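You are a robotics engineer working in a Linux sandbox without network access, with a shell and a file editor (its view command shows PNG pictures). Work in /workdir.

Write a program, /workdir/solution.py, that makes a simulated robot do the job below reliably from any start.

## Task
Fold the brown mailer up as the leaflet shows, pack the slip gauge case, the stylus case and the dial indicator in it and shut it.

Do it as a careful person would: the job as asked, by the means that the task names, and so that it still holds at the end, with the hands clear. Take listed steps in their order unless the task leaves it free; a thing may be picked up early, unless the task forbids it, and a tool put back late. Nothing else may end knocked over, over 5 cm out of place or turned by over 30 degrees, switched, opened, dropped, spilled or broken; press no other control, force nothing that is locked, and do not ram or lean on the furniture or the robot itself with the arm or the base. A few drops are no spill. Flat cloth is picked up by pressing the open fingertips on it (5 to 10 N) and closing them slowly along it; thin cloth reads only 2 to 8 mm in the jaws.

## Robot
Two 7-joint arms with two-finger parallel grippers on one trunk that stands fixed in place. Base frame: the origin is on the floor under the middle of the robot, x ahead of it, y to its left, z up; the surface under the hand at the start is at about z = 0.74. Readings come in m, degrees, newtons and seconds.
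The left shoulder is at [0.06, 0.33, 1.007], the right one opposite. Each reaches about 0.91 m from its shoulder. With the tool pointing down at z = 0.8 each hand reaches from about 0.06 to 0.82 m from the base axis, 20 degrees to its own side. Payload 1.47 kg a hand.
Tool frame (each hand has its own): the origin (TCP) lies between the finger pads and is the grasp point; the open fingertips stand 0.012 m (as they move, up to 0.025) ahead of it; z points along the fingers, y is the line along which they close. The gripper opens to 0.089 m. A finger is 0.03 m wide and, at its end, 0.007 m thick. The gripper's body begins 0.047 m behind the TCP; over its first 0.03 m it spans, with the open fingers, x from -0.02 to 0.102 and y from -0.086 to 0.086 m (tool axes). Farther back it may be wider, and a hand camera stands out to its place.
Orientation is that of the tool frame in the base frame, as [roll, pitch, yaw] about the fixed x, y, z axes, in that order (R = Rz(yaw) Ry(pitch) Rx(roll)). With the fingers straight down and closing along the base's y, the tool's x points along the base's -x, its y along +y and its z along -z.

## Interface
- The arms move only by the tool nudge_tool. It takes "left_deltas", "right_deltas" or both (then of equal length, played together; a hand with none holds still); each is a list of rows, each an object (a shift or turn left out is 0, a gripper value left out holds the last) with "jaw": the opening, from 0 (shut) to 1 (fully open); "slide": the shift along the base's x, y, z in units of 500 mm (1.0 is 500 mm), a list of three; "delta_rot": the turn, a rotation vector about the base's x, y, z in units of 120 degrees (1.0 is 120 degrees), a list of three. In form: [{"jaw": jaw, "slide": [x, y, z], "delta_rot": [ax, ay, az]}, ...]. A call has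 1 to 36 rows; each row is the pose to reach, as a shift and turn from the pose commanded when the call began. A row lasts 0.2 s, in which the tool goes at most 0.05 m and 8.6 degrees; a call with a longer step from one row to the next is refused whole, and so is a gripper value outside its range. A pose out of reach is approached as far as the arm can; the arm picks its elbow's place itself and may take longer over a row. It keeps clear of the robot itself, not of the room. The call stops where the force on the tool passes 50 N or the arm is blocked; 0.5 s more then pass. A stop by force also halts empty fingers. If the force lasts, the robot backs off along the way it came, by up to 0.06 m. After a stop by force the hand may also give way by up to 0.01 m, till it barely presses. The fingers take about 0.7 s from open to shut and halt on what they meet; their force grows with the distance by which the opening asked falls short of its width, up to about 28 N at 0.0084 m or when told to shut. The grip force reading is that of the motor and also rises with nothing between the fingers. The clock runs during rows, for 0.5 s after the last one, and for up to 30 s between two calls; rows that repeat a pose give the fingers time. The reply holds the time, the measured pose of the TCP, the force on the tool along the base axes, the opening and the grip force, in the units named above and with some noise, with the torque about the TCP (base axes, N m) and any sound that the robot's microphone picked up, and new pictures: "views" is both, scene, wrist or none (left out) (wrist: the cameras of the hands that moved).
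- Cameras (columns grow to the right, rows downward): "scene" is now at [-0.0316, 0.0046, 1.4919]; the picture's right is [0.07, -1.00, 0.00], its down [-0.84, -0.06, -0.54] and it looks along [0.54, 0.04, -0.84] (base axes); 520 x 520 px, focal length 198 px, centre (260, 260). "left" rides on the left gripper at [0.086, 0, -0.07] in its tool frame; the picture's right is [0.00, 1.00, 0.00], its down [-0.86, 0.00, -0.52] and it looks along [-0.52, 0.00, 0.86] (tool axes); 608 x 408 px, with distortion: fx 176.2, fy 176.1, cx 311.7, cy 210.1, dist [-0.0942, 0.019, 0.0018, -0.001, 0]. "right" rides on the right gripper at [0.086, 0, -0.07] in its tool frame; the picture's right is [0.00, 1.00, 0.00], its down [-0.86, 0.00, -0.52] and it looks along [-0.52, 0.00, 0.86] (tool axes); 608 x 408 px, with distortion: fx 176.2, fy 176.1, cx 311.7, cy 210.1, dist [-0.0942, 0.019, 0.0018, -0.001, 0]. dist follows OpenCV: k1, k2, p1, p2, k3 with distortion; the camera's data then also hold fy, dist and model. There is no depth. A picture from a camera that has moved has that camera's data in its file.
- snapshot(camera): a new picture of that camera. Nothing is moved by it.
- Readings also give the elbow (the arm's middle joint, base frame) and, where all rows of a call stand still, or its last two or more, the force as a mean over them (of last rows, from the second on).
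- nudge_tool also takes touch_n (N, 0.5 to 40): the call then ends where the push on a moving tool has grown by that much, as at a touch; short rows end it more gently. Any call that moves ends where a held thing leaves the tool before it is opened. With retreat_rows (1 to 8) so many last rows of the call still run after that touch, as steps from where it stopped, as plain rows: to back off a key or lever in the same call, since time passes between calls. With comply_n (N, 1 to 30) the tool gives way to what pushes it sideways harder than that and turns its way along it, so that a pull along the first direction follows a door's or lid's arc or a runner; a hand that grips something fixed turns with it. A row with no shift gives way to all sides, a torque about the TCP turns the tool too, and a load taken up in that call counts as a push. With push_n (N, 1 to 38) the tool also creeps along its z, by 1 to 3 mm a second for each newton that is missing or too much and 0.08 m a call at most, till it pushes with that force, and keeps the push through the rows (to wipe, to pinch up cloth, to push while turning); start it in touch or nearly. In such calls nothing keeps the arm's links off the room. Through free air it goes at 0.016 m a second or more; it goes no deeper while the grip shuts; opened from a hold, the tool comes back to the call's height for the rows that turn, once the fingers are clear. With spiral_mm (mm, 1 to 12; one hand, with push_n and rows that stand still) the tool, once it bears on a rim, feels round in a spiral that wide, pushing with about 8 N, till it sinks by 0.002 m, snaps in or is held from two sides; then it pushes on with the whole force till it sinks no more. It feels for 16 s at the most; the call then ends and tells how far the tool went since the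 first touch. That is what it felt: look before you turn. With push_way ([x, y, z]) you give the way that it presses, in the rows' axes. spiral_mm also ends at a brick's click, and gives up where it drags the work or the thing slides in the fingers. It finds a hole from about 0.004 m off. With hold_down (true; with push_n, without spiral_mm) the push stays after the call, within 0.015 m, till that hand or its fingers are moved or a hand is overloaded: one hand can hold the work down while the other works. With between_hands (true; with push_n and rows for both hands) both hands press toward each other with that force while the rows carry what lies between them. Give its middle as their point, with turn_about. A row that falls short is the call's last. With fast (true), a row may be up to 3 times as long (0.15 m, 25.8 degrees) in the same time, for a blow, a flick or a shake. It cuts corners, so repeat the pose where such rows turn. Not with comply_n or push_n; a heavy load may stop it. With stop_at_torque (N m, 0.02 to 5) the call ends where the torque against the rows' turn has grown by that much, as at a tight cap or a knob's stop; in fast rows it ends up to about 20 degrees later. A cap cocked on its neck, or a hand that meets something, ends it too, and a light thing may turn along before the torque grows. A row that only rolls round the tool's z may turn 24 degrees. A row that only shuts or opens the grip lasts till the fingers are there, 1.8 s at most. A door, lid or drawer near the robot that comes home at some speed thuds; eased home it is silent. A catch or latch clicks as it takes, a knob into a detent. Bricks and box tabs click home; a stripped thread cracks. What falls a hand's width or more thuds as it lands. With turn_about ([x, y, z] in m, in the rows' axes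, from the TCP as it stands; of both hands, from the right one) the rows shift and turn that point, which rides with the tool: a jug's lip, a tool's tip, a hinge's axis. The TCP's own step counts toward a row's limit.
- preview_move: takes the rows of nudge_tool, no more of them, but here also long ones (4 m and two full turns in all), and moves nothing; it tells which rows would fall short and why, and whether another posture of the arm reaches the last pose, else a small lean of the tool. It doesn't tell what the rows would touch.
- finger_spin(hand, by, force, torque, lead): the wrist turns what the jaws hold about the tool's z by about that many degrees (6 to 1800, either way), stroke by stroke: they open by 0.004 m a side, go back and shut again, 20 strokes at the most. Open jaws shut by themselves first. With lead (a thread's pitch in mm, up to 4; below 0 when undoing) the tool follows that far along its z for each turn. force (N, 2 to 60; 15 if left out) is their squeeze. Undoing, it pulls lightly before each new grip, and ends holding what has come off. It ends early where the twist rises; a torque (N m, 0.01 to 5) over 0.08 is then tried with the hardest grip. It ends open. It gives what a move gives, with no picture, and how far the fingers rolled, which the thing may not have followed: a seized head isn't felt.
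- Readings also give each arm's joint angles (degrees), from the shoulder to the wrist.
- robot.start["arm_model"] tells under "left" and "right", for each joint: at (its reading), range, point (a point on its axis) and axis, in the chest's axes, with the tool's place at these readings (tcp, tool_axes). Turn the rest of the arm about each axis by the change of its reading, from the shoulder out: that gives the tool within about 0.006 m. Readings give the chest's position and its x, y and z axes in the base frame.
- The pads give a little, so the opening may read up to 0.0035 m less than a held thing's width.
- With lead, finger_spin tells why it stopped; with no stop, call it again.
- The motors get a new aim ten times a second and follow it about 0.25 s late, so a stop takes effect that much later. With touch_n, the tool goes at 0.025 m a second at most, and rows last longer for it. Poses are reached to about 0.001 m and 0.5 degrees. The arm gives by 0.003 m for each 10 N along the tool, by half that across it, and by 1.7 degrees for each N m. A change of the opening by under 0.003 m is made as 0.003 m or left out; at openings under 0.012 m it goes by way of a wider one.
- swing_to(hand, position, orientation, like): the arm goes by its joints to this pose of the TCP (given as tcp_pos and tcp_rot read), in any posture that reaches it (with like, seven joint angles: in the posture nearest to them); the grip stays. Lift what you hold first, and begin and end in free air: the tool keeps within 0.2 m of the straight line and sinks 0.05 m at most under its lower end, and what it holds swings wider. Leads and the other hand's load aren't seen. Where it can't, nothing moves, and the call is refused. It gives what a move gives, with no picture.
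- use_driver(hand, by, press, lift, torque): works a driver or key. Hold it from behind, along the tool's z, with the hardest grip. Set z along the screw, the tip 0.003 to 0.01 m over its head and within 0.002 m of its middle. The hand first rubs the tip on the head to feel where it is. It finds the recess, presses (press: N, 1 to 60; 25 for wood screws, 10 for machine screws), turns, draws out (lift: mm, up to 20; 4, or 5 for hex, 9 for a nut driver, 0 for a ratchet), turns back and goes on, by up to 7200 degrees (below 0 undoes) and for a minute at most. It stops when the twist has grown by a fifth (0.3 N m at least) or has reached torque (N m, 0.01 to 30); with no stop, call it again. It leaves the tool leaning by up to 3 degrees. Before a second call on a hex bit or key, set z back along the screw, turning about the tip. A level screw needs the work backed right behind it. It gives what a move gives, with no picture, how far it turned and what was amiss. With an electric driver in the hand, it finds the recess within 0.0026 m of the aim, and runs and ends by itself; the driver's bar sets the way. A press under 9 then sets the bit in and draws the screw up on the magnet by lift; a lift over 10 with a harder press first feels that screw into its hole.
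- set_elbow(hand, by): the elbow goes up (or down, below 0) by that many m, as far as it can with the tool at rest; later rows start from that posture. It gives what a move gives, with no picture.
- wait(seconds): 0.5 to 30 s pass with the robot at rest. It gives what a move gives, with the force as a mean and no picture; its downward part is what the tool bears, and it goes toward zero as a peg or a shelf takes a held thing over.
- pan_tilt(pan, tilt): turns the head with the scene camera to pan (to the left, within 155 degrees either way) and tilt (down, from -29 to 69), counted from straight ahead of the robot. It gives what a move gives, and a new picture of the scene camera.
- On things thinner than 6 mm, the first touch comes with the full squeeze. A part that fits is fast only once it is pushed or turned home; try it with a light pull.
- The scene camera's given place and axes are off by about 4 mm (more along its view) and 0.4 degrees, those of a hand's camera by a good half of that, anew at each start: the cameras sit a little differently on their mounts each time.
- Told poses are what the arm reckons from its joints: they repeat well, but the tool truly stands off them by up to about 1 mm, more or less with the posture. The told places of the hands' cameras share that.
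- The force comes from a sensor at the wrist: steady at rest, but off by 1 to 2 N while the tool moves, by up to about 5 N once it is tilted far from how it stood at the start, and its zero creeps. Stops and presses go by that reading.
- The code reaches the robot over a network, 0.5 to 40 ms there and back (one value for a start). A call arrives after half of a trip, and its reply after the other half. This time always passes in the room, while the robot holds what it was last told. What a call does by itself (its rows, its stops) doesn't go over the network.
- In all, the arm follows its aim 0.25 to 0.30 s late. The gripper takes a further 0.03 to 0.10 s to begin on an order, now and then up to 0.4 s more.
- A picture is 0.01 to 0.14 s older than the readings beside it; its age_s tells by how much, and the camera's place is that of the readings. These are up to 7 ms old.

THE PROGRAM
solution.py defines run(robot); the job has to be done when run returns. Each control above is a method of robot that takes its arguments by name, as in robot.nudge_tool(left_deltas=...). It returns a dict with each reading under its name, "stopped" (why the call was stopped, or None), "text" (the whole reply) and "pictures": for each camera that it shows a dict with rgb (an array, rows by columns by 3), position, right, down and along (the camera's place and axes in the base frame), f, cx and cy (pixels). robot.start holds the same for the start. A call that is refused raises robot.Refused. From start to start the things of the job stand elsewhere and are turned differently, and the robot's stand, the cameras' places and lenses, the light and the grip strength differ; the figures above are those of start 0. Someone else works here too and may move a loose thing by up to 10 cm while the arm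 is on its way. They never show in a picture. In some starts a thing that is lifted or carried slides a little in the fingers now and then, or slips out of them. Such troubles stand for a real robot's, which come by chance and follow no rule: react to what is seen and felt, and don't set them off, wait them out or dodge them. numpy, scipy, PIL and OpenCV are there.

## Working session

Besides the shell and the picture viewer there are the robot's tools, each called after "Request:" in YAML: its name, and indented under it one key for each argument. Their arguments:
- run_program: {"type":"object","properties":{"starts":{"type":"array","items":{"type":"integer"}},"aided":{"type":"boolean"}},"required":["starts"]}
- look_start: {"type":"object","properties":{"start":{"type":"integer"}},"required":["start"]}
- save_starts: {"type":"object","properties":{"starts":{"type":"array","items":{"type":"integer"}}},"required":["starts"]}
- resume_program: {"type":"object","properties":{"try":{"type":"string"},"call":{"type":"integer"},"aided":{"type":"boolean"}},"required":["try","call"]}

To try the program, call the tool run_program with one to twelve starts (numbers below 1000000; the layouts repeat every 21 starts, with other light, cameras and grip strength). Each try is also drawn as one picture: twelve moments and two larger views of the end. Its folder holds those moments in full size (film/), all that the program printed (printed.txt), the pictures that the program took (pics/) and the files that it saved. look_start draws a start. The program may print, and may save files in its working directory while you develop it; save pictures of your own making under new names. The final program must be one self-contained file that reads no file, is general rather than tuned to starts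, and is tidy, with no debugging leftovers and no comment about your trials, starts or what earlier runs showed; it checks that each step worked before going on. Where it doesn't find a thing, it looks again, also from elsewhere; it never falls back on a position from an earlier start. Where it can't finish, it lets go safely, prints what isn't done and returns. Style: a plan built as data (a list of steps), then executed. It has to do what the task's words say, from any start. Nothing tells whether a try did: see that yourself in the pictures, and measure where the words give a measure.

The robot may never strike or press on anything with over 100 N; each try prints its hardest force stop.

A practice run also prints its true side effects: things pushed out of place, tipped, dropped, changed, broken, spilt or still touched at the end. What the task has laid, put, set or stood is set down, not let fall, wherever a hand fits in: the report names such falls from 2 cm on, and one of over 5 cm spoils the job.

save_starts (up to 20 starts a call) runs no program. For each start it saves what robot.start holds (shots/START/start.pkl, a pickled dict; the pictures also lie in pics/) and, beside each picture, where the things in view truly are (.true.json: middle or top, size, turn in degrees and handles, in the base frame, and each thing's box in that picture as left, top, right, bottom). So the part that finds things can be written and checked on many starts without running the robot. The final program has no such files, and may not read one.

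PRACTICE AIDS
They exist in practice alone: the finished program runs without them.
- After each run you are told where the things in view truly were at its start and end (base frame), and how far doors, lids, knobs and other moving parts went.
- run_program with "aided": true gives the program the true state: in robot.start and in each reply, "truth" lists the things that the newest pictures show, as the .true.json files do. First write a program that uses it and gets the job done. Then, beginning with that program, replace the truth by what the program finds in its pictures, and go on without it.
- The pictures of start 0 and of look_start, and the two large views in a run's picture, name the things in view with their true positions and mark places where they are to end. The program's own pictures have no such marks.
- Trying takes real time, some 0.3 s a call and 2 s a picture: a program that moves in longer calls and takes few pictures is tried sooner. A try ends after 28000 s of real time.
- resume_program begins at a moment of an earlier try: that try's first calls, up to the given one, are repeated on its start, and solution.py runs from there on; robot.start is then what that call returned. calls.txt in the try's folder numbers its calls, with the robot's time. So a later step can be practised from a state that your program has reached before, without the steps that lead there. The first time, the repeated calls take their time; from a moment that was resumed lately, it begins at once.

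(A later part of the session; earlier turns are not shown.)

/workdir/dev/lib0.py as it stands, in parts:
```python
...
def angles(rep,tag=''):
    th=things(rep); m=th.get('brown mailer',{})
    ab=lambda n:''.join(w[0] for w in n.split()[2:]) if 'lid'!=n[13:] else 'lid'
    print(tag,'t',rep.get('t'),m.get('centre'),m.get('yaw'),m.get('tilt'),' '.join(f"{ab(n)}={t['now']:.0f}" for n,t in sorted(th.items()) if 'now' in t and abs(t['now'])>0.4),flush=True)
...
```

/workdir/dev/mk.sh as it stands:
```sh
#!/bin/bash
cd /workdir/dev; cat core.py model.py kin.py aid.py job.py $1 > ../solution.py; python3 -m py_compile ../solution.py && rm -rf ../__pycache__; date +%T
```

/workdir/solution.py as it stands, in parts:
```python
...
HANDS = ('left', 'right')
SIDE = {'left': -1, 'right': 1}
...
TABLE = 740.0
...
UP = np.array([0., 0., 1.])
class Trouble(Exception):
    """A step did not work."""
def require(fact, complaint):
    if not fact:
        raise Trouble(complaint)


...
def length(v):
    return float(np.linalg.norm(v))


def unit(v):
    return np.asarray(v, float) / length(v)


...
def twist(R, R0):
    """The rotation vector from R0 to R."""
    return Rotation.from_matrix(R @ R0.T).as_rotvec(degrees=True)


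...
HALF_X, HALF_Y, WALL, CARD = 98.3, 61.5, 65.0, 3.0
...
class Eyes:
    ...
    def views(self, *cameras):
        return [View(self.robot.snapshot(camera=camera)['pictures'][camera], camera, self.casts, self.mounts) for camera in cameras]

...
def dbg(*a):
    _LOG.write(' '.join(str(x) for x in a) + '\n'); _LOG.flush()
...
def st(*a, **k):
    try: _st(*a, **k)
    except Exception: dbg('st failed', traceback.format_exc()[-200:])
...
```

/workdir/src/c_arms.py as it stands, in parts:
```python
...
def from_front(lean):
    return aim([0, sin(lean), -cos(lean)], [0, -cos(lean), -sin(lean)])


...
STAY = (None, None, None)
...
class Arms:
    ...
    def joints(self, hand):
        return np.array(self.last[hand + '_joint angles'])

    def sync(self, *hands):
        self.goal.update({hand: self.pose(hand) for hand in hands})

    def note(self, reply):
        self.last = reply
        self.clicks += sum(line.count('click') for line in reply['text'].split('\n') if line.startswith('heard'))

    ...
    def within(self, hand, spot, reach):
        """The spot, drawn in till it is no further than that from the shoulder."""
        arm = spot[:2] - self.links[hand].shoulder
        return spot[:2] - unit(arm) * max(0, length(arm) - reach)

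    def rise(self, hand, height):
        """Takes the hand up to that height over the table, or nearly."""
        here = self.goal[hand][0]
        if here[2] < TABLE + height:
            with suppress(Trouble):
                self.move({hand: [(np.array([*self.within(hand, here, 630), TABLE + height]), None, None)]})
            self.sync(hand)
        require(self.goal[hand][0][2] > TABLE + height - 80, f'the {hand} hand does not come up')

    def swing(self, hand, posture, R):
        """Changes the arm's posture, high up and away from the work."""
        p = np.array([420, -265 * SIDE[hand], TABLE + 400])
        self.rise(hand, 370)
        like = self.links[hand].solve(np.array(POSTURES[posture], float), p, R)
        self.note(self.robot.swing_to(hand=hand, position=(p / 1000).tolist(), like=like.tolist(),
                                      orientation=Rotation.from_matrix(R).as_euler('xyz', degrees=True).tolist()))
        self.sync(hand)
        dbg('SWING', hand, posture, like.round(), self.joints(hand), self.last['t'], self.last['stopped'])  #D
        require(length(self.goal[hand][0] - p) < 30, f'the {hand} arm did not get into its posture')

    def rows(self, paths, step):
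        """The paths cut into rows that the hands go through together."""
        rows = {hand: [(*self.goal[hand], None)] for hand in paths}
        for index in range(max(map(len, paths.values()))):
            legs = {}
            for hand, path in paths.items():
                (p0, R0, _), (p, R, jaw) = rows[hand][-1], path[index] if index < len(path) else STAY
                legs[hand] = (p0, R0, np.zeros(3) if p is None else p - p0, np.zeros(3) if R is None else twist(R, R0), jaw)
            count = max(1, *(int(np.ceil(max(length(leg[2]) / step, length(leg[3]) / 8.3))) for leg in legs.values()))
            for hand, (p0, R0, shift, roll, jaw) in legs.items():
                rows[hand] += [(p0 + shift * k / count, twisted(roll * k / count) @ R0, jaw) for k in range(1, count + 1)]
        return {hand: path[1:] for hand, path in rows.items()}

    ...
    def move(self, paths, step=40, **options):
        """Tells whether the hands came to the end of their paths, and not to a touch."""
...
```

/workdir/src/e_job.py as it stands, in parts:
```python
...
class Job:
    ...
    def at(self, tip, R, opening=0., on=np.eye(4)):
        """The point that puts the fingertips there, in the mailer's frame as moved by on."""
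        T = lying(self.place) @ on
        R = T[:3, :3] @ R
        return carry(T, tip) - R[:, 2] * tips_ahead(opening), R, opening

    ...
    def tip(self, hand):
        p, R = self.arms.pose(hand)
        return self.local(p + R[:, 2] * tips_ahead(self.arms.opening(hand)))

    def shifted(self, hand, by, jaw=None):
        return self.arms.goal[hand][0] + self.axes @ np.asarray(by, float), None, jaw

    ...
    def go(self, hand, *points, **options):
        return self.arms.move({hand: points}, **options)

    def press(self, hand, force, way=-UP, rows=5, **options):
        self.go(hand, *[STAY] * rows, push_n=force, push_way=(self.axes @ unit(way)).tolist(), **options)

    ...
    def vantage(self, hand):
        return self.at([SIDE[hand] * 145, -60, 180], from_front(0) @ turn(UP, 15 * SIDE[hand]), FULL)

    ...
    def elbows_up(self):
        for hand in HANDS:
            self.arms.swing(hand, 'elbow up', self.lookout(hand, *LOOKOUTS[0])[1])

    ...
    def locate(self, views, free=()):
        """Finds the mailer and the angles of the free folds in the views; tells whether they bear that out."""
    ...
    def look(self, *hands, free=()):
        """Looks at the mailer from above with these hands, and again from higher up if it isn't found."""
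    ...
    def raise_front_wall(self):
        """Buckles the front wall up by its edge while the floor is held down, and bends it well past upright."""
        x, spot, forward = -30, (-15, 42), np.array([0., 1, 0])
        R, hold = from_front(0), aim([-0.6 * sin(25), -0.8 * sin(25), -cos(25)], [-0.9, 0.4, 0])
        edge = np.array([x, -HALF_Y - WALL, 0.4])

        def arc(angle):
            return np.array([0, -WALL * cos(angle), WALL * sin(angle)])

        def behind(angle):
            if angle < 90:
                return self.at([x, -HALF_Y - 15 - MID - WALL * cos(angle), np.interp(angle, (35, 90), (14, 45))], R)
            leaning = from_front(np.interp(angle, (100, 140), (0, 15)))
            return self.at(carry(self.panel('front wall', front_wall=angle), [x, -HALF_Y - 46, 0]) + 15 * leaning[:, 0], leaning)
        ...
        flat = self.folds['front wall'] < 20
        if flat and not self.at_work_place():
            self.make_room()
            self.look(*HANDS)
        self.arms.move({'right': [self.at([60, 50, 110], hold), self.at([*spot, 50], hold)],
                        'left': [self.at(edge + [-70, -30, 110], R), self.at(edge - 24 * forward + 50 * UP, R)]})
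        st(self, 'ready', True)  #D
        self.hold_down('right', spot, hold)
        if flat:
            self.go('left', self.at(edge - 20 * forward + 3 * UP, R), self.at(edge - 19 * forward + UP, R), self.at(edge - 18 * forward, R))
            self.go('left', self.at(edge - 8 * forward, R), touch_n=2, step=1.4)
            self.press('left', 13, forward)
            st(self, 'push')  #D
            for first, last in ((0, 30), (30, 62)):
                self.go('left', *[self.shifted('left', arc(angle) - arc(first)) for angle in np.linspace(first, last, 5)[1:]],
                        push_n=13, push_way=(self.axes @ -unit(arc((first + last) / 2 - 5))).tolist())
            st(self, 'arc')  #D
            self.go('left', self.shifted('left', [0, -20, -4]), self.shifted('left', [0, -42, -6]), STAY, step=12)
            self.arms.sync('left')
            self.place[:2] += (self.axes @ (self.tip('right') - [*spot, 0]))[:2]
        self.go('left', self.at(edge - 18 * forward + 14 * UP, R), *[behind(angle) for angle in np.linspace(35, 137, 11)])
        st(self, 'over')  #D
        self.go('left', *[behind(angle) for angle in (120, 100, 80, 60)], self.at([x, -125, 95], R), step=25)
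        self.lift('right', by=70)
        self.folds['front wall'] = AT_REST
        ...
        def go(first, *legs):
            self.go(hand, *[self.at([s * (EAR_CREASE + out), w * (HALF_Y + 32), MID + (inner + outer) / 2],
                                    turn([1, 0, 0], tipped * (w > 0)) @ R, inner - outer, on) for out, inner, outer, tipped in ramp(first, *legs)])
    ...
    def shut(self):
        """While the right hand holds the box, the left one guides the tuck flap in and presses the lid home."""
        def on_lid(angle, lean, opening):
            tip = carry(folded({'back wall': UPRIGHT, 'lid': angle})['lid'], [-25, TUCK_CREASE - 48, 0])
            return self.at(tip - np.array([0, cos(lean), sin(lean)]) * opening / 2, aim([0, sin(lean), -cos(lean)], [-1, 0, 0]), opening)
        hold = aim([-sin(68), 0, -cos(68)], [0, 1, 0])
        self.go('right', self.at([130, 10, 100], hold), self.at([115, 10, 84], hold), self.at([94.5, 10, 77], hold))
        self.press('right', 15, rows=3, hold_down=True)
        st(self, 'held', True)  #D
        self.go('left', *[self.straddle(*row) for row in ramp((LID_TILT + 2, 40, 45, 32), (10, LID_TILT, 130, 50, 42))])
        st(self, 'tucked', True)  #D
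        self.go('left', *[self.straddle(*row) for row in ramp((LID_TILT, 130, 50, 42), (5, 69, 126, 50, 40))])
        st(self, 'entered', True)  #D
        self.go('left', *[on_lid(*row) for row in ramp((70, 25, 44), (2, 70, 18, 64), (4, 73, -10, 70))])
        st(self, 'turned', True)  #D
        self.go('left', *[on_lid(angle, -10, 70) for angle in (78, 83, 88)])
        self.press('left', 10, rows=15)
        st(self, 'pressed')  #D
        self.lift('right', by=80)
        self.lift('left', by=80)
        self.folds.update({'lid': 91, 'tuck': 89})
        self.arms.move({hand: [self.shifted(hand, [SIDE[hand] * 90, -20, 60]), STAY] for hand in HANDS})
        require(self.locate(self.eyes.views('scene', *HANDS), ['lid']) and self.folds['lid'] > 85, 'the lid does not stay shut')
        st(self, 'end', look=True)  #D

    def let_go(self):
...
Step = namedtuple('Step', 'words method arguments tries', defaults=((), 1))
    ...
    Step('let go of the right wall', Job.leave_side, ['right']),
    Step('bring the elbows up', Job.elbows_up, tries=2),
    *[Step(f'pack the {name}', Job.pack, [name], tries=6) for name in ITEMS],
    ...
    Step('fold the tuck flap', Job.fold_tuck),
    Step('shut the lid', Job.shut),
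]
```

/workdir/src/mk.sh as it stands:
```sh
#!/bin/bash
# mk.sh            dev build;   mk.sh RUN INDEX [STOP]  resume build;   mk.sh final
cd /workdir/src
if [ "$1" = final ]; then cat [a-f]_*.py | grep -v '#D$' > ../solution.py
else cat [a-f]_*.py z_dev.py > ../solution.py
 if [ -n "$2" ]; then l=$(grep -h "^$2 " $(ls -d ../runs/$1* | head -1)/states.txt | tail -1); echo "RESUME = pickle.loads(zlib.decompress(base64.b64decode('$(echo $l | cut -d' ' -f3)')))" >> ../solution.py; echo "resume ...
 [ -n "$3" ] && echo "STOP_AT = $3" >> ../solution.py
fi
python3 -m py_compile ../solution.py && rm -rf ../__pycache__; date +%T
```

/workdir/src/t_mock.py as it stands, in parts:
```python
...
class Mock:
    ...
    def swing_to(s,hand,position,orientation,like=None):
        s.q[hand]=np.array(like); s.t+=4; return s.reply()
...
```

```bash
cd /workdir/src && python3 - <<'E'
import re
s=open('e_job.py').read()
old=s[s.index("        if flat:\n            self.go('left', self.at(edge - 20 * forward + 3 * UP, R)"):s.index("            st(self, 'arc')  #D")]
new='''        if flat:
            buckle(0, 12, 27)
            st(self, 'arc')  #D
            self.go('left', self.at(edge - 19 * forward + 10 * UP, R), step=7)
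            buckle(0, 30, 62)
'''
s=s.replace(old,new)
s=s.replace('''        def behind(angle):
            if angle < 90:
                return self.at([x, -HALF_Y - 15''','''        def buckle(*angles):
            self.go('left', self.at(edge - 20 * forward + 3 * UP, R), self.at(edge - 19 * forward + UP, R), self.at(edge - 18 * forward, R))
            self.go('left', self.at(edge - 8 * forward, R), touch_n=2, step=1.4)
            self.press('left', 13, forward)
            st(self, 'push')  #D
            for first, last in zip(angles, angles[1:]):
                self.go('left', *[self.shifted('left', arc(angle) - arc(first)) for angle in np.linspace(first, last, 5)[1:]],
                        push_n=13, push_way=(self.axes @ -unit(arc((first + last) / 2 - 5))).tolist())

        def behind(angle):
            if angle < 90:
                return self.at([x, -HALF_Y - 15''')
s=s.replace('''        """Buckles the front wall up by its edge while the floor is held down, and bends it well past upright."""''',
'''        """Buckles the front wall up by its edge while the floor is held down, and bends it well past upright.

        A first, short buckle leaves the edge off the table, where the finger gets a better hold of it.
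        """''')
s=s.replace('''        self.folds.update({'lid': 91, 'tuck': 89})
        self.arms.move({hand: [self.shifted(hand, [SIDE[hand] * 90, -20, 60]), STAY] for hand in HANDS})
        require(self.locate(self.eyes.views('scene', *HANDS), ['lid']) and self.folds['lid'] > 85, 'the lid does not stay shut')
        st(self, 'end', look=True)  #D
''','''        self.folds.update({'lid': 89, 'tuck': 89})
        self.arms.move({hand: [self.shifted(hand, [SIDE[hand] * 90, -20, 60])] for hand in HANDS})

    def feel_lid(self):
        """Feels whether the front of the lid has stayed down, and presses it again if it hasn't."""
        self.elbows_up()
        R = from_front(0)
        for _ in range(3):
            self.look(*HANDS, free=['lid'])
            self.go('left', self.at([0, -35, 140], R), self.at([0, -35, 105], R), STAY)
            touched = not self.go('left', self.at([0, -35, 62], R), touch_n=1.5, step=2)
            height = self.tip('left')[2]
            st(self, 'felt'); dbg('NOTE lid', height, self.folds['lid'])  #D
            require(touched, 'the lid is not to be felt')
            if height > WALL + 7:
                self.press('left', 10, rows=15)
            self.go('left', self.shifted('left', 60 * UP), self.vantage('left'))
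            if height <= WALL + 7:
                return
        raise Trouble('the lid does not stay shut')
''')
s=s.replace('''    Step('shut the lid', Job.shut),
''','''    Step('shut the lid', Job.shut),
    Step('make sure that the lid stays shut', Job.feel_lid, tries=2),
''')
s=s.replace("Step('bring the elbows up', Job.elbows_up, tries=2)","Step('bring the elbows up', Job.elbows_up, tries=3)")
open('e_job.py','w').write(s)

s=open('c_arms.py').read()
s=s.replace("self.within(hand, here, 630), TABLE + height]","self.within(hand, here, 720 - 0.6 * height), TABLE + height]")
old=s[s.index("        self.note(self.robot.swing_to("):s.index("    def rows(self")]
new='''        orientation = Rotation.from_matrix(R).as_euler('xyz', degrees=True)
        for _ in range(4):
            with suppress(self.robot.Refused):
                self.note(self.robot.swing_to(hand=hand, position=(p / 1000).tolist(), orientation=orientation.tolist(), like=like.tolist()))
                break
            dbg('NOTE swing refused', hand, posture)  #D
            with suppress(Trouble):
                self.move({hand: [((self.goal[hand][0] + p) / 2, None, None)]})
            self.sync(hand)
        self.sync(hand)
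        dbg('SWING', hand, posture, like.round(), self.joints(hand), self.last['t'], self.last['stopped'])  #D
        here, facing = self.goal[hand]
        require(length(here - p) < 30 and length(twist(facing, R)) < 10, f'the {hand} arm did not get into its posture')

'''
s=s.replace(old,new)
s=s.replace('''"""Changes the arm's posture, high up and away from the work."""''','''"""Changes the arm's posture, high up and away from the work; where no way is found, it begins nearer."""''')
open('c_arms.py','w').write(s)
E
sed -n '/def raise_front_wall/,/def wall_pinch/p' e_job.py; ./mk.sh "" "" 4; tail -2 ../solution.py
```

```text
    def raise_front_wall(self):
        """Buckles the front wall up by its edge while the floor is held down, and bends it well past upright.

        A first, short buckle leaves the edge off the table, where the finger gets a better hold of it.
        """
        x, spot, forward = -30, (-15, 42), np.array([0., 1, 0])
        R, hold = from_front(0), aim([-0.6 * sin(25), -0.8 * sin(25), -cos(25)], [-0.9, 0.4, 0])
        edge = np.array([x, -HALF_Y - WALL, 0.4])

        def arc(angle):
            return np.array([0, -WALL * cos(angle), WALL * sin(angle)])

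        def buckle(*angles):
            self.go('left', self.at(edge - 20 * forward + 3 * UP, R), self.at(edge - 19 * forward + UP, R), self.at(edge - 18 * forward, R))
            self.go('left', self.at(edge - 8 * forward, R), touch_n=2, step=1.4)
            self.press('left', 13, forward)
            st(self, 'push')  #D
            for first, last in zip(angles, angles[1:]):
                self.go('left', *[self.shifted('left', arc(angle) - arc(first)) for angle in np.linspace(first, last, 5)[1:]],
                        push_n=13, push_way=(self.axes @ -unit(arc((first + last) / 2 - 5))).tolist())

        def behind(angle):
            if angle < 90:
                return self.at([x, -HALF_Y - 15 - MID - WALL * cos(angle), np.interp(angle, (35, 90), (14, 45))], R)
            leaning = from_front(np.interp(angle, (100, 140), (0, 15)))
            return self.at(carry(self.panel('front wall', front_wall=angle), [x, -HALF_Y - 46, 0]) + 15 * leaning[:, 0], leaning)
        self.look(*HANDS, free=['front wall'])
        flat = self.folds['front wall'] < 20
        if flat and not self.at_work_place():
            self.make_room()
            self.look(*HANDS)
        self.arms.move({'right': [self.at([60, 50, 110], hold), self.at([*spot, 50], hold)],
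                        'left': [self.at(edge + [-70, -30, 110], R), self.at(edge - 24 * forward + 50 * UP, R)]})
        st(self, 'ready', True)  #D
        self.hold_down('right', spot, hold)
        if flat:
            buckle(0, 12, 27)
            st(self, 'arc')  #D
            self.go('left', self.at(edge - 19 * forward + 10 * UP, R), step=7)
            buckle(0, 30, 62)
            st(self, 'arc')  #D
            self.go('left', self.shifted('left', [0, -20, -4]), self.shifted('left', [0, -42, -6]), STAY, step=12)
            self.arms.sync('left')
            self.place[:2] += (self.axes @ (self.tip('right') - [*spot, 0]))[:2]
        self.go('left', self.at(edge - 18 * forward + 14 * UP, R), *[behind(angle) for angle in np.linspace(35, 137, 11)])
        st(self, 'over')  #D
        self.go('left', *[behind(angle) for angle in (120, 100, 80, 60)], self.at([x, -125, 95], R), step=25)
        self.lift('right', by=70)
        self.folds['front wall'] = AT_REST
        self.look(*HANDS, free=['front wall'])
        require(self.folds['front wall'] > 52, 'the front wall does not stay up')
        self.folds['front wall'] = min(self.folds['front wall'], AT_REST)

    def wall_pinch(self, hand, angle, depth=28, opening=0):
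16:52:24
    dbg('END real', round(time.time() - _T0))
STOP_AT = 4
```

Request:
run_program:
  starts: [35,25,26,30,36,40,42,59,38,9]
  aided: true

```text
start 35: the program ran to its end; ended at 133 s after 92 calls; force stops 0; side effects: none; picture: runs/056_start35/film.png
truly, at the start (base frame, m): brown mailer middle [0.484, 0.007, 0.741], turned -98.0 degrees; slip gauge case middle [0.777, -0.346, 0.749], turned -138.0 degrees; brown mailer inside top [0.488, 0.007, 0.743], turned -98.0 degrees; stylus case middle [0.447, -0.288, 0.748], turned -54.0 degrees; dial indicator middle [0.523, 0.336, 0.748], turned -25.0 degrees; brown mailer left front ear middle [0.41, 0.141, 0.741], turned to -0.0 degrees (shut 90.0, open 0.0); brown mailer left outer wall middle [0.503, 0.137, 0.741], turned to 0.0 degrees (shut 90.0, open 0.0); brown mailer left wall top middle [0.508, 0.172, 0.741], turned to 0.0 degrees (shut 90.0, open 0.0); brown mailer left inner wall middle [0.513, 0.207, 0.741], turned to 0.0 degrees (shut 90.0, open 0.0); brown mailer front wall middle [0.391, 0.02, 0.741], turned to 0.0 degrees (shut 90.0, open 0.0); brown mailer left back ear middle [0.593, 0.115, 0.741], turned to 0.0 degrees (shut 90.0, open 0.0); brown mailer back wall middle [0.577, -0.006, 0.741], turned to -0.0 degrees (shut 90.0, open 0.0); brown mailer right inner wall middle [0.455, -0.193, 0.741], turned to 0.0 degrees (shut 90.0, open 0.0); brown mailer right wall top middle [0.46, -0.158, 0.741], turned to 0.0 degrees (shut 90.0, open 0.0); brown mailer right outer wall middle [0.465, -0.123, 0.741], turned to 0.0 degrees (shut 90.0, open 0.0); brown mailer right front ear middle [0.375, -0.101, 0.741], turned to -0.0 degrees (shut 90.0, open 0.0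)
truly, at the end (base frame, m): brown mailer middle [0.502, -0.014, 0.741], turned -90.0 degrees; slip gauge case middle [0.673, -0.48, 0.749], turned -55.0 degrees; brown mailer inside top [0.506, -0.014, 0.743], turned -90.0 degrees; stylus case middle [0.461, -0.478, 0.748], turned -54.0 degrees; dial indicator middle [0.513, 0.438, 0.748], turned -36.0 degrees; brown mailer right front ear middle [0.427, -0.137, 0.77], turned to -1.2 degrees (shut 90.0, open 0.0); brown mailer left front ear middle [0.427, 0.108, 0.77], turned to -1.2 degrees (shut 90.0, open 0.0); brown mailer right outer wall middle [0.501, -0.145, 0.742], turned to 0.0 degrees (shut 90.0, open 0.0); brown mailer right wall top middle [0.501, -0.181, 0.742], turned to 0.1 degrees (shut 90.0, open 0.0); brown mailer left outer wall middle [0.502, 0.117, 0.742], turned to 0.0 degrees (shut 90.0, open 0.0); brown mailer left wall top middle [0.502, 0.153, 0.742], turned to 0.1 degrees (shut 90.0, open 0.0); brown mailer right inner wall middle [0.501, -0.216, 0.742], turned to -0.0 degrees (shut 90.0, open 0.0); brown mailer left inner wall middle [0.502, 0.188, 0.742], turned to -0.0 degrees (shut 90.0, open 0.0); brown mailer front wall middle [0.427, -0.014, 0.771], turned to 67.0 degrees (shut 90.0, open 0.0); brown mailer right back ear middle [0.594, -0.137, 0.742], turned to 0.0 degrees (shut 90.0, open 0.0); brown mailer left back ear middle [0.594, 0.108, 0.742], turned to 0.1 degrees (shut 90.0, open 0.0)
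truly, parts that move: brown mailer left front ear turns from 90 (shut) to 0 (open) degrees: -0 at the start, -1.2 to 0.1 on the way, -1.2 at the end; brown mailer left outer wall turns from 90 (shut) to 0 (open) degrees: 0 at the start, 0 to 0.2 on the way, 0 at the end; brown mailer left wall top turns from 90 (shut) to 0 (open) degrees: 0 at the start, 0 to 0.1 on the way, 0.1 at the end; brown mailer left inner wall turns from 90 (shut) to 0 (open) degrees: 0 at the start, 0 to 0 on the way, -0 at the end; brown mailer front wall turns from 90 (shut) to 0 (open) degrees: 0 at the start, 0 to 134.9 on the way, 67 at the end; brown mailer left back ear turns from 90 (shut) to 0 (open) degrees: 0 at the start, 0 to 0.1 on the way, 0.1 at the end; brown mailer back wall turns from 90 (shut) to 0 (open) degrees: -0 at the start, -0 to 0.1 on the way, 0 at the end; brown mailer right inner wall turns from 90 (shut) to 0 (open) degrees: 0 at the start, 0 to 0 on the way, -0 at the end
The mailer is folded, packed and shut.

start 25: the program ran to its end; ended at 194 s after 127 calls; force stops 0; side effects: none; picture: runs/056_start25/film.png
truly, at the start (base frame, m): brown mailer middle [0.517, 0.112, 0.741], turned 45.0 degrees; slip gauge case middle [0.506, -0.218, 0.749], turned 51.0 degrees; brown mailer inside top [0.514, 0.115, 0.743], turned 45.0 degrees; stylus case middle [0.638, -0.209, 0.748], turned 12.0 degrees; dial indicator middle [0.465, 0.409, 0.748], turned 56.0 degrees; brown mailer left front ear middle [0.497, -0.04, 0.741], turned to -0.0 degrees (shut 90.0, open 0.0); brown mailer left inner wall middle [0.375, -0.032, 0.741], turned to 0.0 degrees (shut 90.0, open 0.0); brown mailer left wall top middle [0.4, -0.007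, 0.741], turned to 0.0 degrees (shut 90.0, open 0.0); brown mailer left outer wall middle [0.425, 0.019, 0.741], turned to 0.0 degrees (shut 90.0, open 0.0); brown mailer lid middle [0.384, 0.243, 0.741], turned to -0.0 degrees (shut 90.0, open 0.0); brown mailer back wall middle [0.45, 0.178, 0.741], turned to -0.0 degrees (shut 90.0, open 0.0); brown mailer tuck flap middle [0.321, 0.305, 0.741], turned to -0.0 degrees (shut 90.0, open 0.0); brown mailer right lid wing middle [0.461, 0.323, 0.741], turned to 0.0 degrees (shut 90.0, open 0.0); brown mailer front wall middle [0.584, 0.047, 0.741], turned to 0.0 degrees (shut 90.0, open 0.0); brown mailer left lid wing middle [0.305, 0.164, 0.741], turned to 0.0 degrees (shut 90.0, open 0.0); brown mailer left back ear middle [0.365, 0.09, 0.741], turned to 0.0 degrees (shut 90.0, open 0.0)
truly, at the end (base frame, m): brown mailer middle [0.496, -0.008, 0.742], turned -87.0 degrees; slip gauge case middle [0.515, -0.477, 0.749], turned 125.0 degrees; brown mailer inside top [0.5, -0.008, 0.743], turned -87.0 degrees; stylus case middle [0.635, -0.477, 0.748], turned 126.0 degrees; dial indicator middle [0.46, 0.42, 0.748], turned 48.0 degrees; brown mailer left front ear middle [0.417, 0.111, 0.77], turned to -0.0 degrees (shut 90.0, open 0.0); brown mailer right front ear middle [0.428, -0.134, 0.77], turned to -0.0 degrees (shut 90.0, open 0.0); brown mailer right outer wall middle [0.503, -0.139, 0.742], turned to 0.0 degrees (shut 90.0, open 0.0); brown mailer right wall top middle [0.504, -0.175, 0.742], turned to 0.1 degrees (shut 90.0, open 0.0); brown mailer left outer wall middle [0.49, 0.123, 0.742], turned to -0.0 degrees (shut 90.0, open 0.0); brown mailer left wall top middle [0.488, 0.159, 0.741], turned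 to 0.0 degrees (shut 90.0, open 0.0); brown mailer right inner wall middle [0.506, -0.21, 0.742], turned to 0.0 degrees (shut 90.0, open 0.0); brown mailer left inner wall middle [0.487, 0.194, 0.742], turned to -0.0 degrees (shut 90.0, open 0.0); brown mailer front wall middle [0.422, -0.012, 0.771], turned to 66.5 degrees (shut 90.0, open 0.0); brown mailer right back ear middle [0.595, -0.126, 0.742], turned to 0.3 degrees (shut 90.0, open 0.0); brown mailer left back ear middle [0.583, 0.119, 0.742], turned to 0.1 degrees (shut 90.0, open 0.0)
truly, parts that move: brown mailer left front ear turns from 90 (shut) to 0 (open) degrees: -0 at the start, -0 to 0.2 on the way, -0 at the end; brown mailer left inner wall turns from 90 (shut) to 0 (open) degrees: 0 at the start, 0 to 0 on the way, -0 at the end; brown mailer left wall top turns from 90 (shut) to 0 (open) degrees: 0 at the start, 0 to 0 on the way, 0 at the end; brown mailer left outer wall turns from 90 (shut) to 0 (open) degrees: 0 at the start, 0 to 0 on the way, -0 at the end; brown mailer lid turns from 90 (shut) to 0 (open) degrees: -0 at the start, -0.1 to -0 on the way, -0 at the end; brown mailer back wall turns from 90 (shut) to 0 (open) degrees: -0 at the start, -0.1 to 0.1 on the way, 0 at the end; brown mailer tuck flap turns from 90 (shut) to 0 (open) degrees: -0 at the start, -0 to 0.3 on the way, 0.3 at the end; brown mailer right lid wing turns from 90 (shut) to 0 (open) degrees: 0 at the start, 0 to 0.3 on the way, 0.3 at the end
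Could not make room and slide the blank to the work place: the dial indicator slipped out of the fingers.
The mailer is folded, packed and shut.

start 26: the program ran to its end; ended at 133 s after 87 calls; force stops 0; side effects: none; picture: runs/056_start26/film.png
truly, at the start (base frame, m): brown mailer middle [0.533, 0.061, 0.741], turned -72.0 degrees; slip gauge case middle [0.455, -0.161, 0.749], turned -162.0 degrees; brown mailer inside top [0.537, 0.062, 0.743], turned -72.0 degrees; stylus case middle [0.38, -0.051, 0.748], turned -154.0 degrees; dial indicator middle [0.654, 0.423, 0.748], turned 61.0 degrees; brown mailer right front ear middle [0.483, -0.084, 0.741], turned to -0.0 degrees (shut 90.0, open 0.0); brown mailer left inner wall middle [0.47, 0.253, 0.741], turned to 0.0 degrees (shut 90.0, open 0.0); brown mailer left wall top middle [0.481, 0.22, 0.741], turned to 0.0 degrees (shut 90.0, open 0.0); brown mailer left front ear middle [0.407, 0.149, 0.741], turned to -0.0 degrees (shut 90.0, open 0.0); brown mailer front wall middle [0.444, 0.032, 0.741], turned to 0.0 degrees (shut 90.0, open 0.0); brown mailer left outer wall middle [0.492, 0.186, 0.741], turned to 0.0 degrees (shut 90.0, open 0.0); brown mailer right outer wall middle [0.574, -0.063, 0.741], turned to 0.0 degrees (shut 90.0, open 0.0); brown mailer right wall top middle [0.585, -0.097, 0.741], turned to 0.0 degrees (shut 90.0, open 0.0); brown mailer right inner wall middle [0.596, -0.131, 0.741], turned to 0.0 degrees (shut 90.0, open 0.0); brown mailer left back ear middle [0.583, 0.206, 0.741], turned to 0.0 degrees (shut 90.0, open 0.0); brown mailer right back ear middle [0.659, -0.026, 0.741], turned to 0.0 degrees (shut 90.0, open 0.0)
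truly, at the end (base frame, m): brown mailer middle [0.5, -0.017, 0.741], turned -91.0 degrees; slip gauge case middle [0.47, -0.479, 0.749], turned -55.0 degrees; brown mailer inside top [0.504, -0.017, 0.743], turned -91.0 degrees; stylus case middle [0.59, -0.478, 0.748], turned -55.0 degrees; dial indicator middle [0.654, 0.423, 0.748], turned 61.0 degrees; brown mailer left front ear middle [0.428, 0.107, 0.77], turned to -1.3 degrees (shut 90.0, open 0.0); brown mailer right front ear middle [0.424, -0.138, 0.77], turned to -1.3 degrees (shut 90.0, open 0.0); brown mailer left outer wall middle [0.502, 0.114, 0.742], turned to 0.0 degrees (shut 90.0, open 0.0); brown mailer right outer wall middle [0.498, -0.148, 0.742], turned to 0.0 degrees (shut 90.0, open 0.0); brown mailer right wall top middle [0.497, -0.184, 0.742], turned to 0.1 degrees (shut 90.0, open 0.0); brown mailer left wall top middle [0.503, 0.15, 0.742], turned to 0.1 degrees (shut 90.0, open 0.0); brown mailer right inner wall middle [0.497, -0.219, 0.742], turned to 0.0 degrees (shut 90.0, open 0.0); brown mailer left inner wall middle [0.503, 0.185, 0.742], turned to -0.0 degrees (shut 90.0, open 0.0); brown mailer front wall middle [0.426, -0.016, 0.771], turned to 67.4 degrees (shut 90.0, open 0.0); brown mailer right back ear middle [0.591, -0.141, 0.742], turned to 0.3 degrees (shut 90.0, open 0.0); brown mailer left back ear middle [0.595, 0.104, 0.742], turned to 0.2 degrees (shut 90.0, open 0.0)
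truly, parts that move: brown mailer right front ear turns from 90 (shut) to 0 (open) degrees: -0 at the start, -1.7 to -0 on the way, -1.3 at the end; brown mailer left inner wall turns from 90 (shut) to 0 (open) degrees: 0 at the start, 0 to 0 on the way, -0 at the end; brown mailer left wall top turns from 90 (shut) to 0 (open) degrees: 0 at the start, 0 to 0.2 on the way, 0.1 at the end; brown mailer left front ear turns from 90 (shut) to 0 (open) degrees: -0 at the start, -1.7 to -0 on the way, -1.3 at the end; brown mailer front wall turns from 90 (shut) to 0 (open) degrees: 0 at the start, 0 to 135.5 on the way, 67.4 at the end; brown mailer left outer wall turns from 90 (shut) to 0 (open) degrees: 0 at the start, 0 to 0.2 on the way, 0 at the end; brown mailer right outer wall turns from 90 (shut) to 0 (open) degrees: 0 at the start, 0 to 0.4 on the way, 0 at the end; brown mailer right wall top turns from 90 (shut) to 0 (open) degrees: 0 at the start, 0 to 0.1 on the way, 0.1 at the end
The mailer is folded, packed and shut.

start 30: the program ran to its end; ended at 132 s after 92 calls; force stops 0; side effects: none; picture: runs/056_start30/film.png
truly, at the start (base frame, m): brown mailer middle [0.468, -0.032, 0.741], turned -106.0 degrees; slip gauge case middle [0.486, -0.341, 0.749], turned -47.0 degrees; brown mailer inside top [0.472, -0.033, 0.743], turned -106.0 degrees; stylus case middle [0.707, -0.271, 0.748], turned -86.0 degrees; dial indicator middle [0.556, 0.395, 0.748], turned 161.0 degrees; brown mailer right inner wall middle [0.412, -0.226, 0.741], turned to 0.0 degrees (shut 90.0, open 0.0); brown mailer right wall top middle [0.422, -0.192, 0.741], turned to 0.0 degrees (shut 90.0, open 0.0); brown mailer right back ear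 middle [0.523, -0.175, 0.741], turned to 0.0 degrees (shut 90.0, open 0.0); brown mailer right outer wall middle [0.432, -0.158, 0.741], turned to 0.0 degrees (shut 90.0, open 0.0); brown mailer left front ear middle [0.413, 0.112, 0.741], turned to -0.0 degrees (shut 90.0, open 0.0); brown mailer right lid wing middle [0.617, -0.191, 0.741], turned to 0.0 degrees (shut 90.0, open 0.0); brown mailer front wall middle [0.378, -0.006, 0.741], turned to 0.0 degrees (shut 90.0, open 0.0); brown mailer left outer wall middle [0.505, 0.094, 0.741], turned to 0.0 degrees (shut 90.0, open 0.0); brown mailer left wall top middle [0.515, 0.128, 0.741], turned to 0.0 degrees (shut 90.0, open 0.0); brown mailer right front ear middle [0.345, -0.124, 0.741], turned to -0.0 degrees (shut 90.0, open 0.0); brown mailer left inner wall middle [0.525, 0.162, 0.741], turned to 0.0 degrees (shut 90.0, open 0.0)
truly, at the end (base frame, m): brown mailer middle [0.501, 0.003, 0.742], turned -94.0 degrees; slip gauge case middle [0.485, -0.481, 0.749], turned -55.0 degrees; brown mailer inside top [0.505, 0.003, 0.743], turned -94.0 degrees; stylus case middle [0.664, -0.481, 0.748], turned -55.0 degrees; dial indicator middle [0.555, 0.462, 0.748], turned 147.0 degrees; brown mailer left front ear middle [0.436, 0.131, 0.77], turned to -0.1 degrees (shut 90.0, open 0.0); brown mailer right front ear middle [0.417, -0.113, 0.77], turned to -0.1 degrees (shut 90.0, open 0.0); brown mailer right outer wall middle [0.491, -0.128, 0.742], turned to -0.0 degrees (shut 90.0, open 0.0); brown mailer right wall top middle [0.488, -0.163, 0.742], turned to 0.2 degrees (shut 90.0, open 0.0); brown mailer left outer wall middle [0.511, 0.134, 0.742], turned to 0.0 degrees (shut 90.0, open 0.0); brown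 mailer left wall top middle [0.514, 0.169, 0.742], turned to 0.0 degrees (shut 90.0, open 0.0); brown mailer right inner wall middle [0.485, -0.199, 0.742], turned to -0.0 degrees (shut 90.0, open 0.0); brown mailer left inner wall middle [0.516, 0.205, 0.742], turned to 0.0 degrees (shut 90.0, open 0.0); brown mailer front wall middle [0.426, 0.009, 0.771], turned to 66.0 degrees (shut 90.0, open 0.0); brown mailer right back ear middle [0.584, -0.126, 0.742], turned to 0.3 degrees (shut 90.0, open 0.0); brown mailer left back ear middle [0.603, 0.118, 0.742], turned to 0.1 degrees (shut 90.0, open 0.0)
truly, parts that move: brown mailer right inner wall turns from 90 (shut) to 0 (open) degrees: 0 at the start, 0 to 0 on the way, -0 at the end; brown mailer right wall top turns from 90 (shut) to 0 (open) degrees: 0 at the start, 0 to 0.3 on the way, 0.2 at the end; brown mailer right back ear turns from 90 (shut) to 0 (open) degrees: 0 at the start, 0 to 0.4 on the way, 0.3 at the end; brown mailer right outer wall turns from 90 (shut) to 0 (open) degrees: 0 at the start, 0 to 0.2 on the way, -0 at the end; brown mailer left front ear turns from 90 (shut) to 0 (open) degrees: -0 at the start, -0.1 to -0 on the way, -0.1 at the end; brown mailer right lid wing turns from 90 (shut) to 0 (open) degrees: 0 at the start, 0 to 0 on the way, 0 at the end; brown mailer front wall turns from 90 (shut) to 0 (open) degrees: 0 at the start, 0 to 133.5 on the way, 66 at the end; brown mailer left outer wall turns from 90 (shut) to 0 (open) degrees: 0 at the start, 0 to 0.2 on the way, 0 at the end
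The mailer is folded, packed and shut.

start 36: the program ran to its end; ended at 164 s after 107 calls; force stops 0; side effects: none; picture: runs/056_start36/film.png
truly, at the start (base frame, m): brown mailer middle [0.513, -0.21, 0.741], turned -37.0 degrees; slip gauge case middle [0.39, -0.479, 0.749], turned 18.0 degrees; brown mailer inside top [0.516, -0.207, 0.743], turned -37.0 degrees; stylus case middle [0.513, -0.457, 0.748], turned -119.0 degrees; dial indicator middle [0.588, 0.229, 0.748], turned 53.0 degrees; brown mailer left inner wall middle [0.353, -0.087, 0.741], turned to 0.0 degrees (shut 90.0, open 0.0); brown mailer left wall top middle [0.381, -0.108, 0.741], turned to 0.0 degrees (shut 90.0, open 0.0); brown mailer left back ear middle [0.472, -0.062, 0.741], turned to 0.0 degrees (shut 90.0, open 0.0); brown mailer left outer wall middle [0.409, -0.13, 0.741], turned to 0.0 degrees (shut 90.0, open 0.0); brown mailer left lid wing middle [0.539, 0.007, 0.741], turned to 0.0 degrees (shut 90.0, open 0.0); brown mailer left front ear middle [0.36, -0.209, 0.741], turned to -0.0 degrees (shut 90.0, open 0.0); brown mailer right front ear middle [0.554, -0.358, 0.741], turned to -0.0 degrees (shut 90.0, open 0.0); brown mailer back wall middle [0.571, -0.135, 0.741], turned to -0.0 degrees (shut 90.0, open 0.0); brown mailer front wall middle [0.456, -0.284, 0.741], turned to 0.0 degrees (shut 90.0, open 0.0); brown mailer lid middle [0.627, -0.062, 0.741], turned to -0.0 degrees (shut 90.0, open 0.0); brown mailer tuck flap middle [0.681, 0.009, 0.741], turned to -0.0 degrees (shut 90.0, open 0.0)
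truly, at the end (base frame, m): brown mailer middle [0.49, 0.008, 0.742], turned -93.0 degrees; slip gauge case middle [0.39, -0.479, 0.749], turned 18.0 degrees; brown mailer inside top [0.494, 0.008, 0.743], turned -93.0 degrees; stylus case middle [0.513, -0.478, 0.748], turned -55.0 degrees; dial indicator middle [0.551, 0.44, 0.748], turned -36.0 degrees; brown mailer left front ear middle [0.423, 0.135, 0.77], turned to -1.3 degrees (shut 90.0, open 0.0); brown mailer right front ear middle [0.41, -0.11, 0.77], turned to -1.3 degrees (shut 90.0, open 0.0); brown mailer right outer wall middle [0.483, -0.123, 0.742], turned to 0.0 degrees (shut 90.0, open 0.0); brown mailer right wall top middle [0.481, -0.158, 0.742], turned to 0.2 degrees (shut 90.0, open 0.0); brown mailer left outer wall middle [0.498, 0.139, 0.742], turned to 0.0 degrees (shut 90.0, open 0.0); brown mailer left wall top middle [0.499, 0.175, 0.742], turned to 0.0 degrees (shut 90.0, open 0.0); brown mailer right inner wall middle [0.48, -0.194, 0.742], turned to -0.0 degrees (shut 90.0, open 0.0); brown mailer left inner wall middle [0.501, 0.21, 0.742], turned to 0.0 degrees (shut 90.0, open 0.0); brown mailer front wall middle [0.417, 0.012, 0.771], turned to 67.5 degrees (shut 90.0, open 0.0); brown mailer right back ear middle [0.576, -0.119, 0.742], turned to 0.1 degrees (shut 90.0, open 0.0); brown mailer left back ear middle [0.59, 0.126, 0.742], turned to 0.1 degrees (shut 90.0, open 0.0)
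truly, parts that move: brown mailer left inner wall turns from 90 (shut) to 0 (open) degrees: 0 at the start, 0 to 0 on the way, 0 at the end; brown mailer left wall top turns from 90 (shut) to 0 (open) degrees: 0 at the start, 0 to 0 on the way, 0 at the end; brown mailer left back ear turns from 90 (shut) to 0 (open) degrees: 0 at the start, 0 to 0.1 on the way, 0.1 at the end; brown mailer left outer wall turns from 90 (shut) to 0 (open) degrees: 0 at the start, 0 to 0.1 on the way, 0 at the end; brown mailer left lid wing turns from 90 (shut) to 0 (open) degrees: 0 at the start, 0 to 0.1 on the way, 0.1 at the end; brown mailer left front ear turns from 90 (shut) to 0 (open) degrees: -0 at the start, -1.5 to 0.1 on the way, -1.3 at the end; brown mailer right front ear turns from 90 (shut) to 0 (open) degrees: -0 at the start, -1.5 to 0.1 on the way, -1.3 at the end; brown mailer back wall turns from 90 (shut) to 0 (open) degrees: -0 at the start, -0.1 to -0 on the way, 0 at the end
The mailer is folded, packed and shut.

start 40: the program ran to its end; ended at 186 s after 129 calls; force stops 1, the hardest at 50 N; side effects: none; picture: runs/056_start40/film.png
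truly, at the start (base frame, m): brown mailer middle [0.468, 0.047, 0.741], turned -113.0 degrees; slip gauge case middle [0.515, -0.344, 0.749], turned -144.0 degrees; brown mailer inside top [0.472, 0.045, 0.743], turned -113.0 degrees; stylus case middle [0.626, -0.239, 0.748], turned -114.0 degrees; dial indicator middle [0.599, 0.403, 0.748], turned 37.0 degrees; brown mailer right back ear middle [0.505, -0.102, 0.741], turned to 0.0 degrees (shut 90.0, open 0.0); brown mailer right lid wing middle [0.597, -0.129, 0.741], turned to 0.0 degrees (shut 90.0, open 0.0); brown mailer right inner wall middle [0.389, -0.139, 0.741], turned to 0.0 degrees (shut 90.0, open 0.0); brown mailer right wall top middle [0.402, -0.107, 0.741], turned to 0.0 degrees (shut 90.0, open 0.0); brown mailer right outer wall middle [0.417, -0.074, 0.741], turned to 0.0 degrees (shut 90.0, open 0.0); brown mailer lid middle [0.64, -0.027, 0.741], turned to -0.0 degrees (shut 90.0, open 0.0); brown mailer left front ear middle [0.431, 0.196, 0.741], turned to -0.0 degrees (shut 90.0, open 0.0); brown mailer back wall middle [0.555, 0.01, 0.741], turned to -0.0 degrees (shut 90.0, open 0.0); brown mailer left outer wall middle [0.52, 0.167, 0.741], turned to 0.0 degrees (shut 90.0, open 0.0); brown mailer tuck flap middle [0.721, -0.062, 0.741], turned to -0.0 degrees (shut 90.0, open 0.0); brown mailer left wall top middle [0.534, 0.2, 0.741], turned to 0.0 degrees (shut 90.0, open 0.0)
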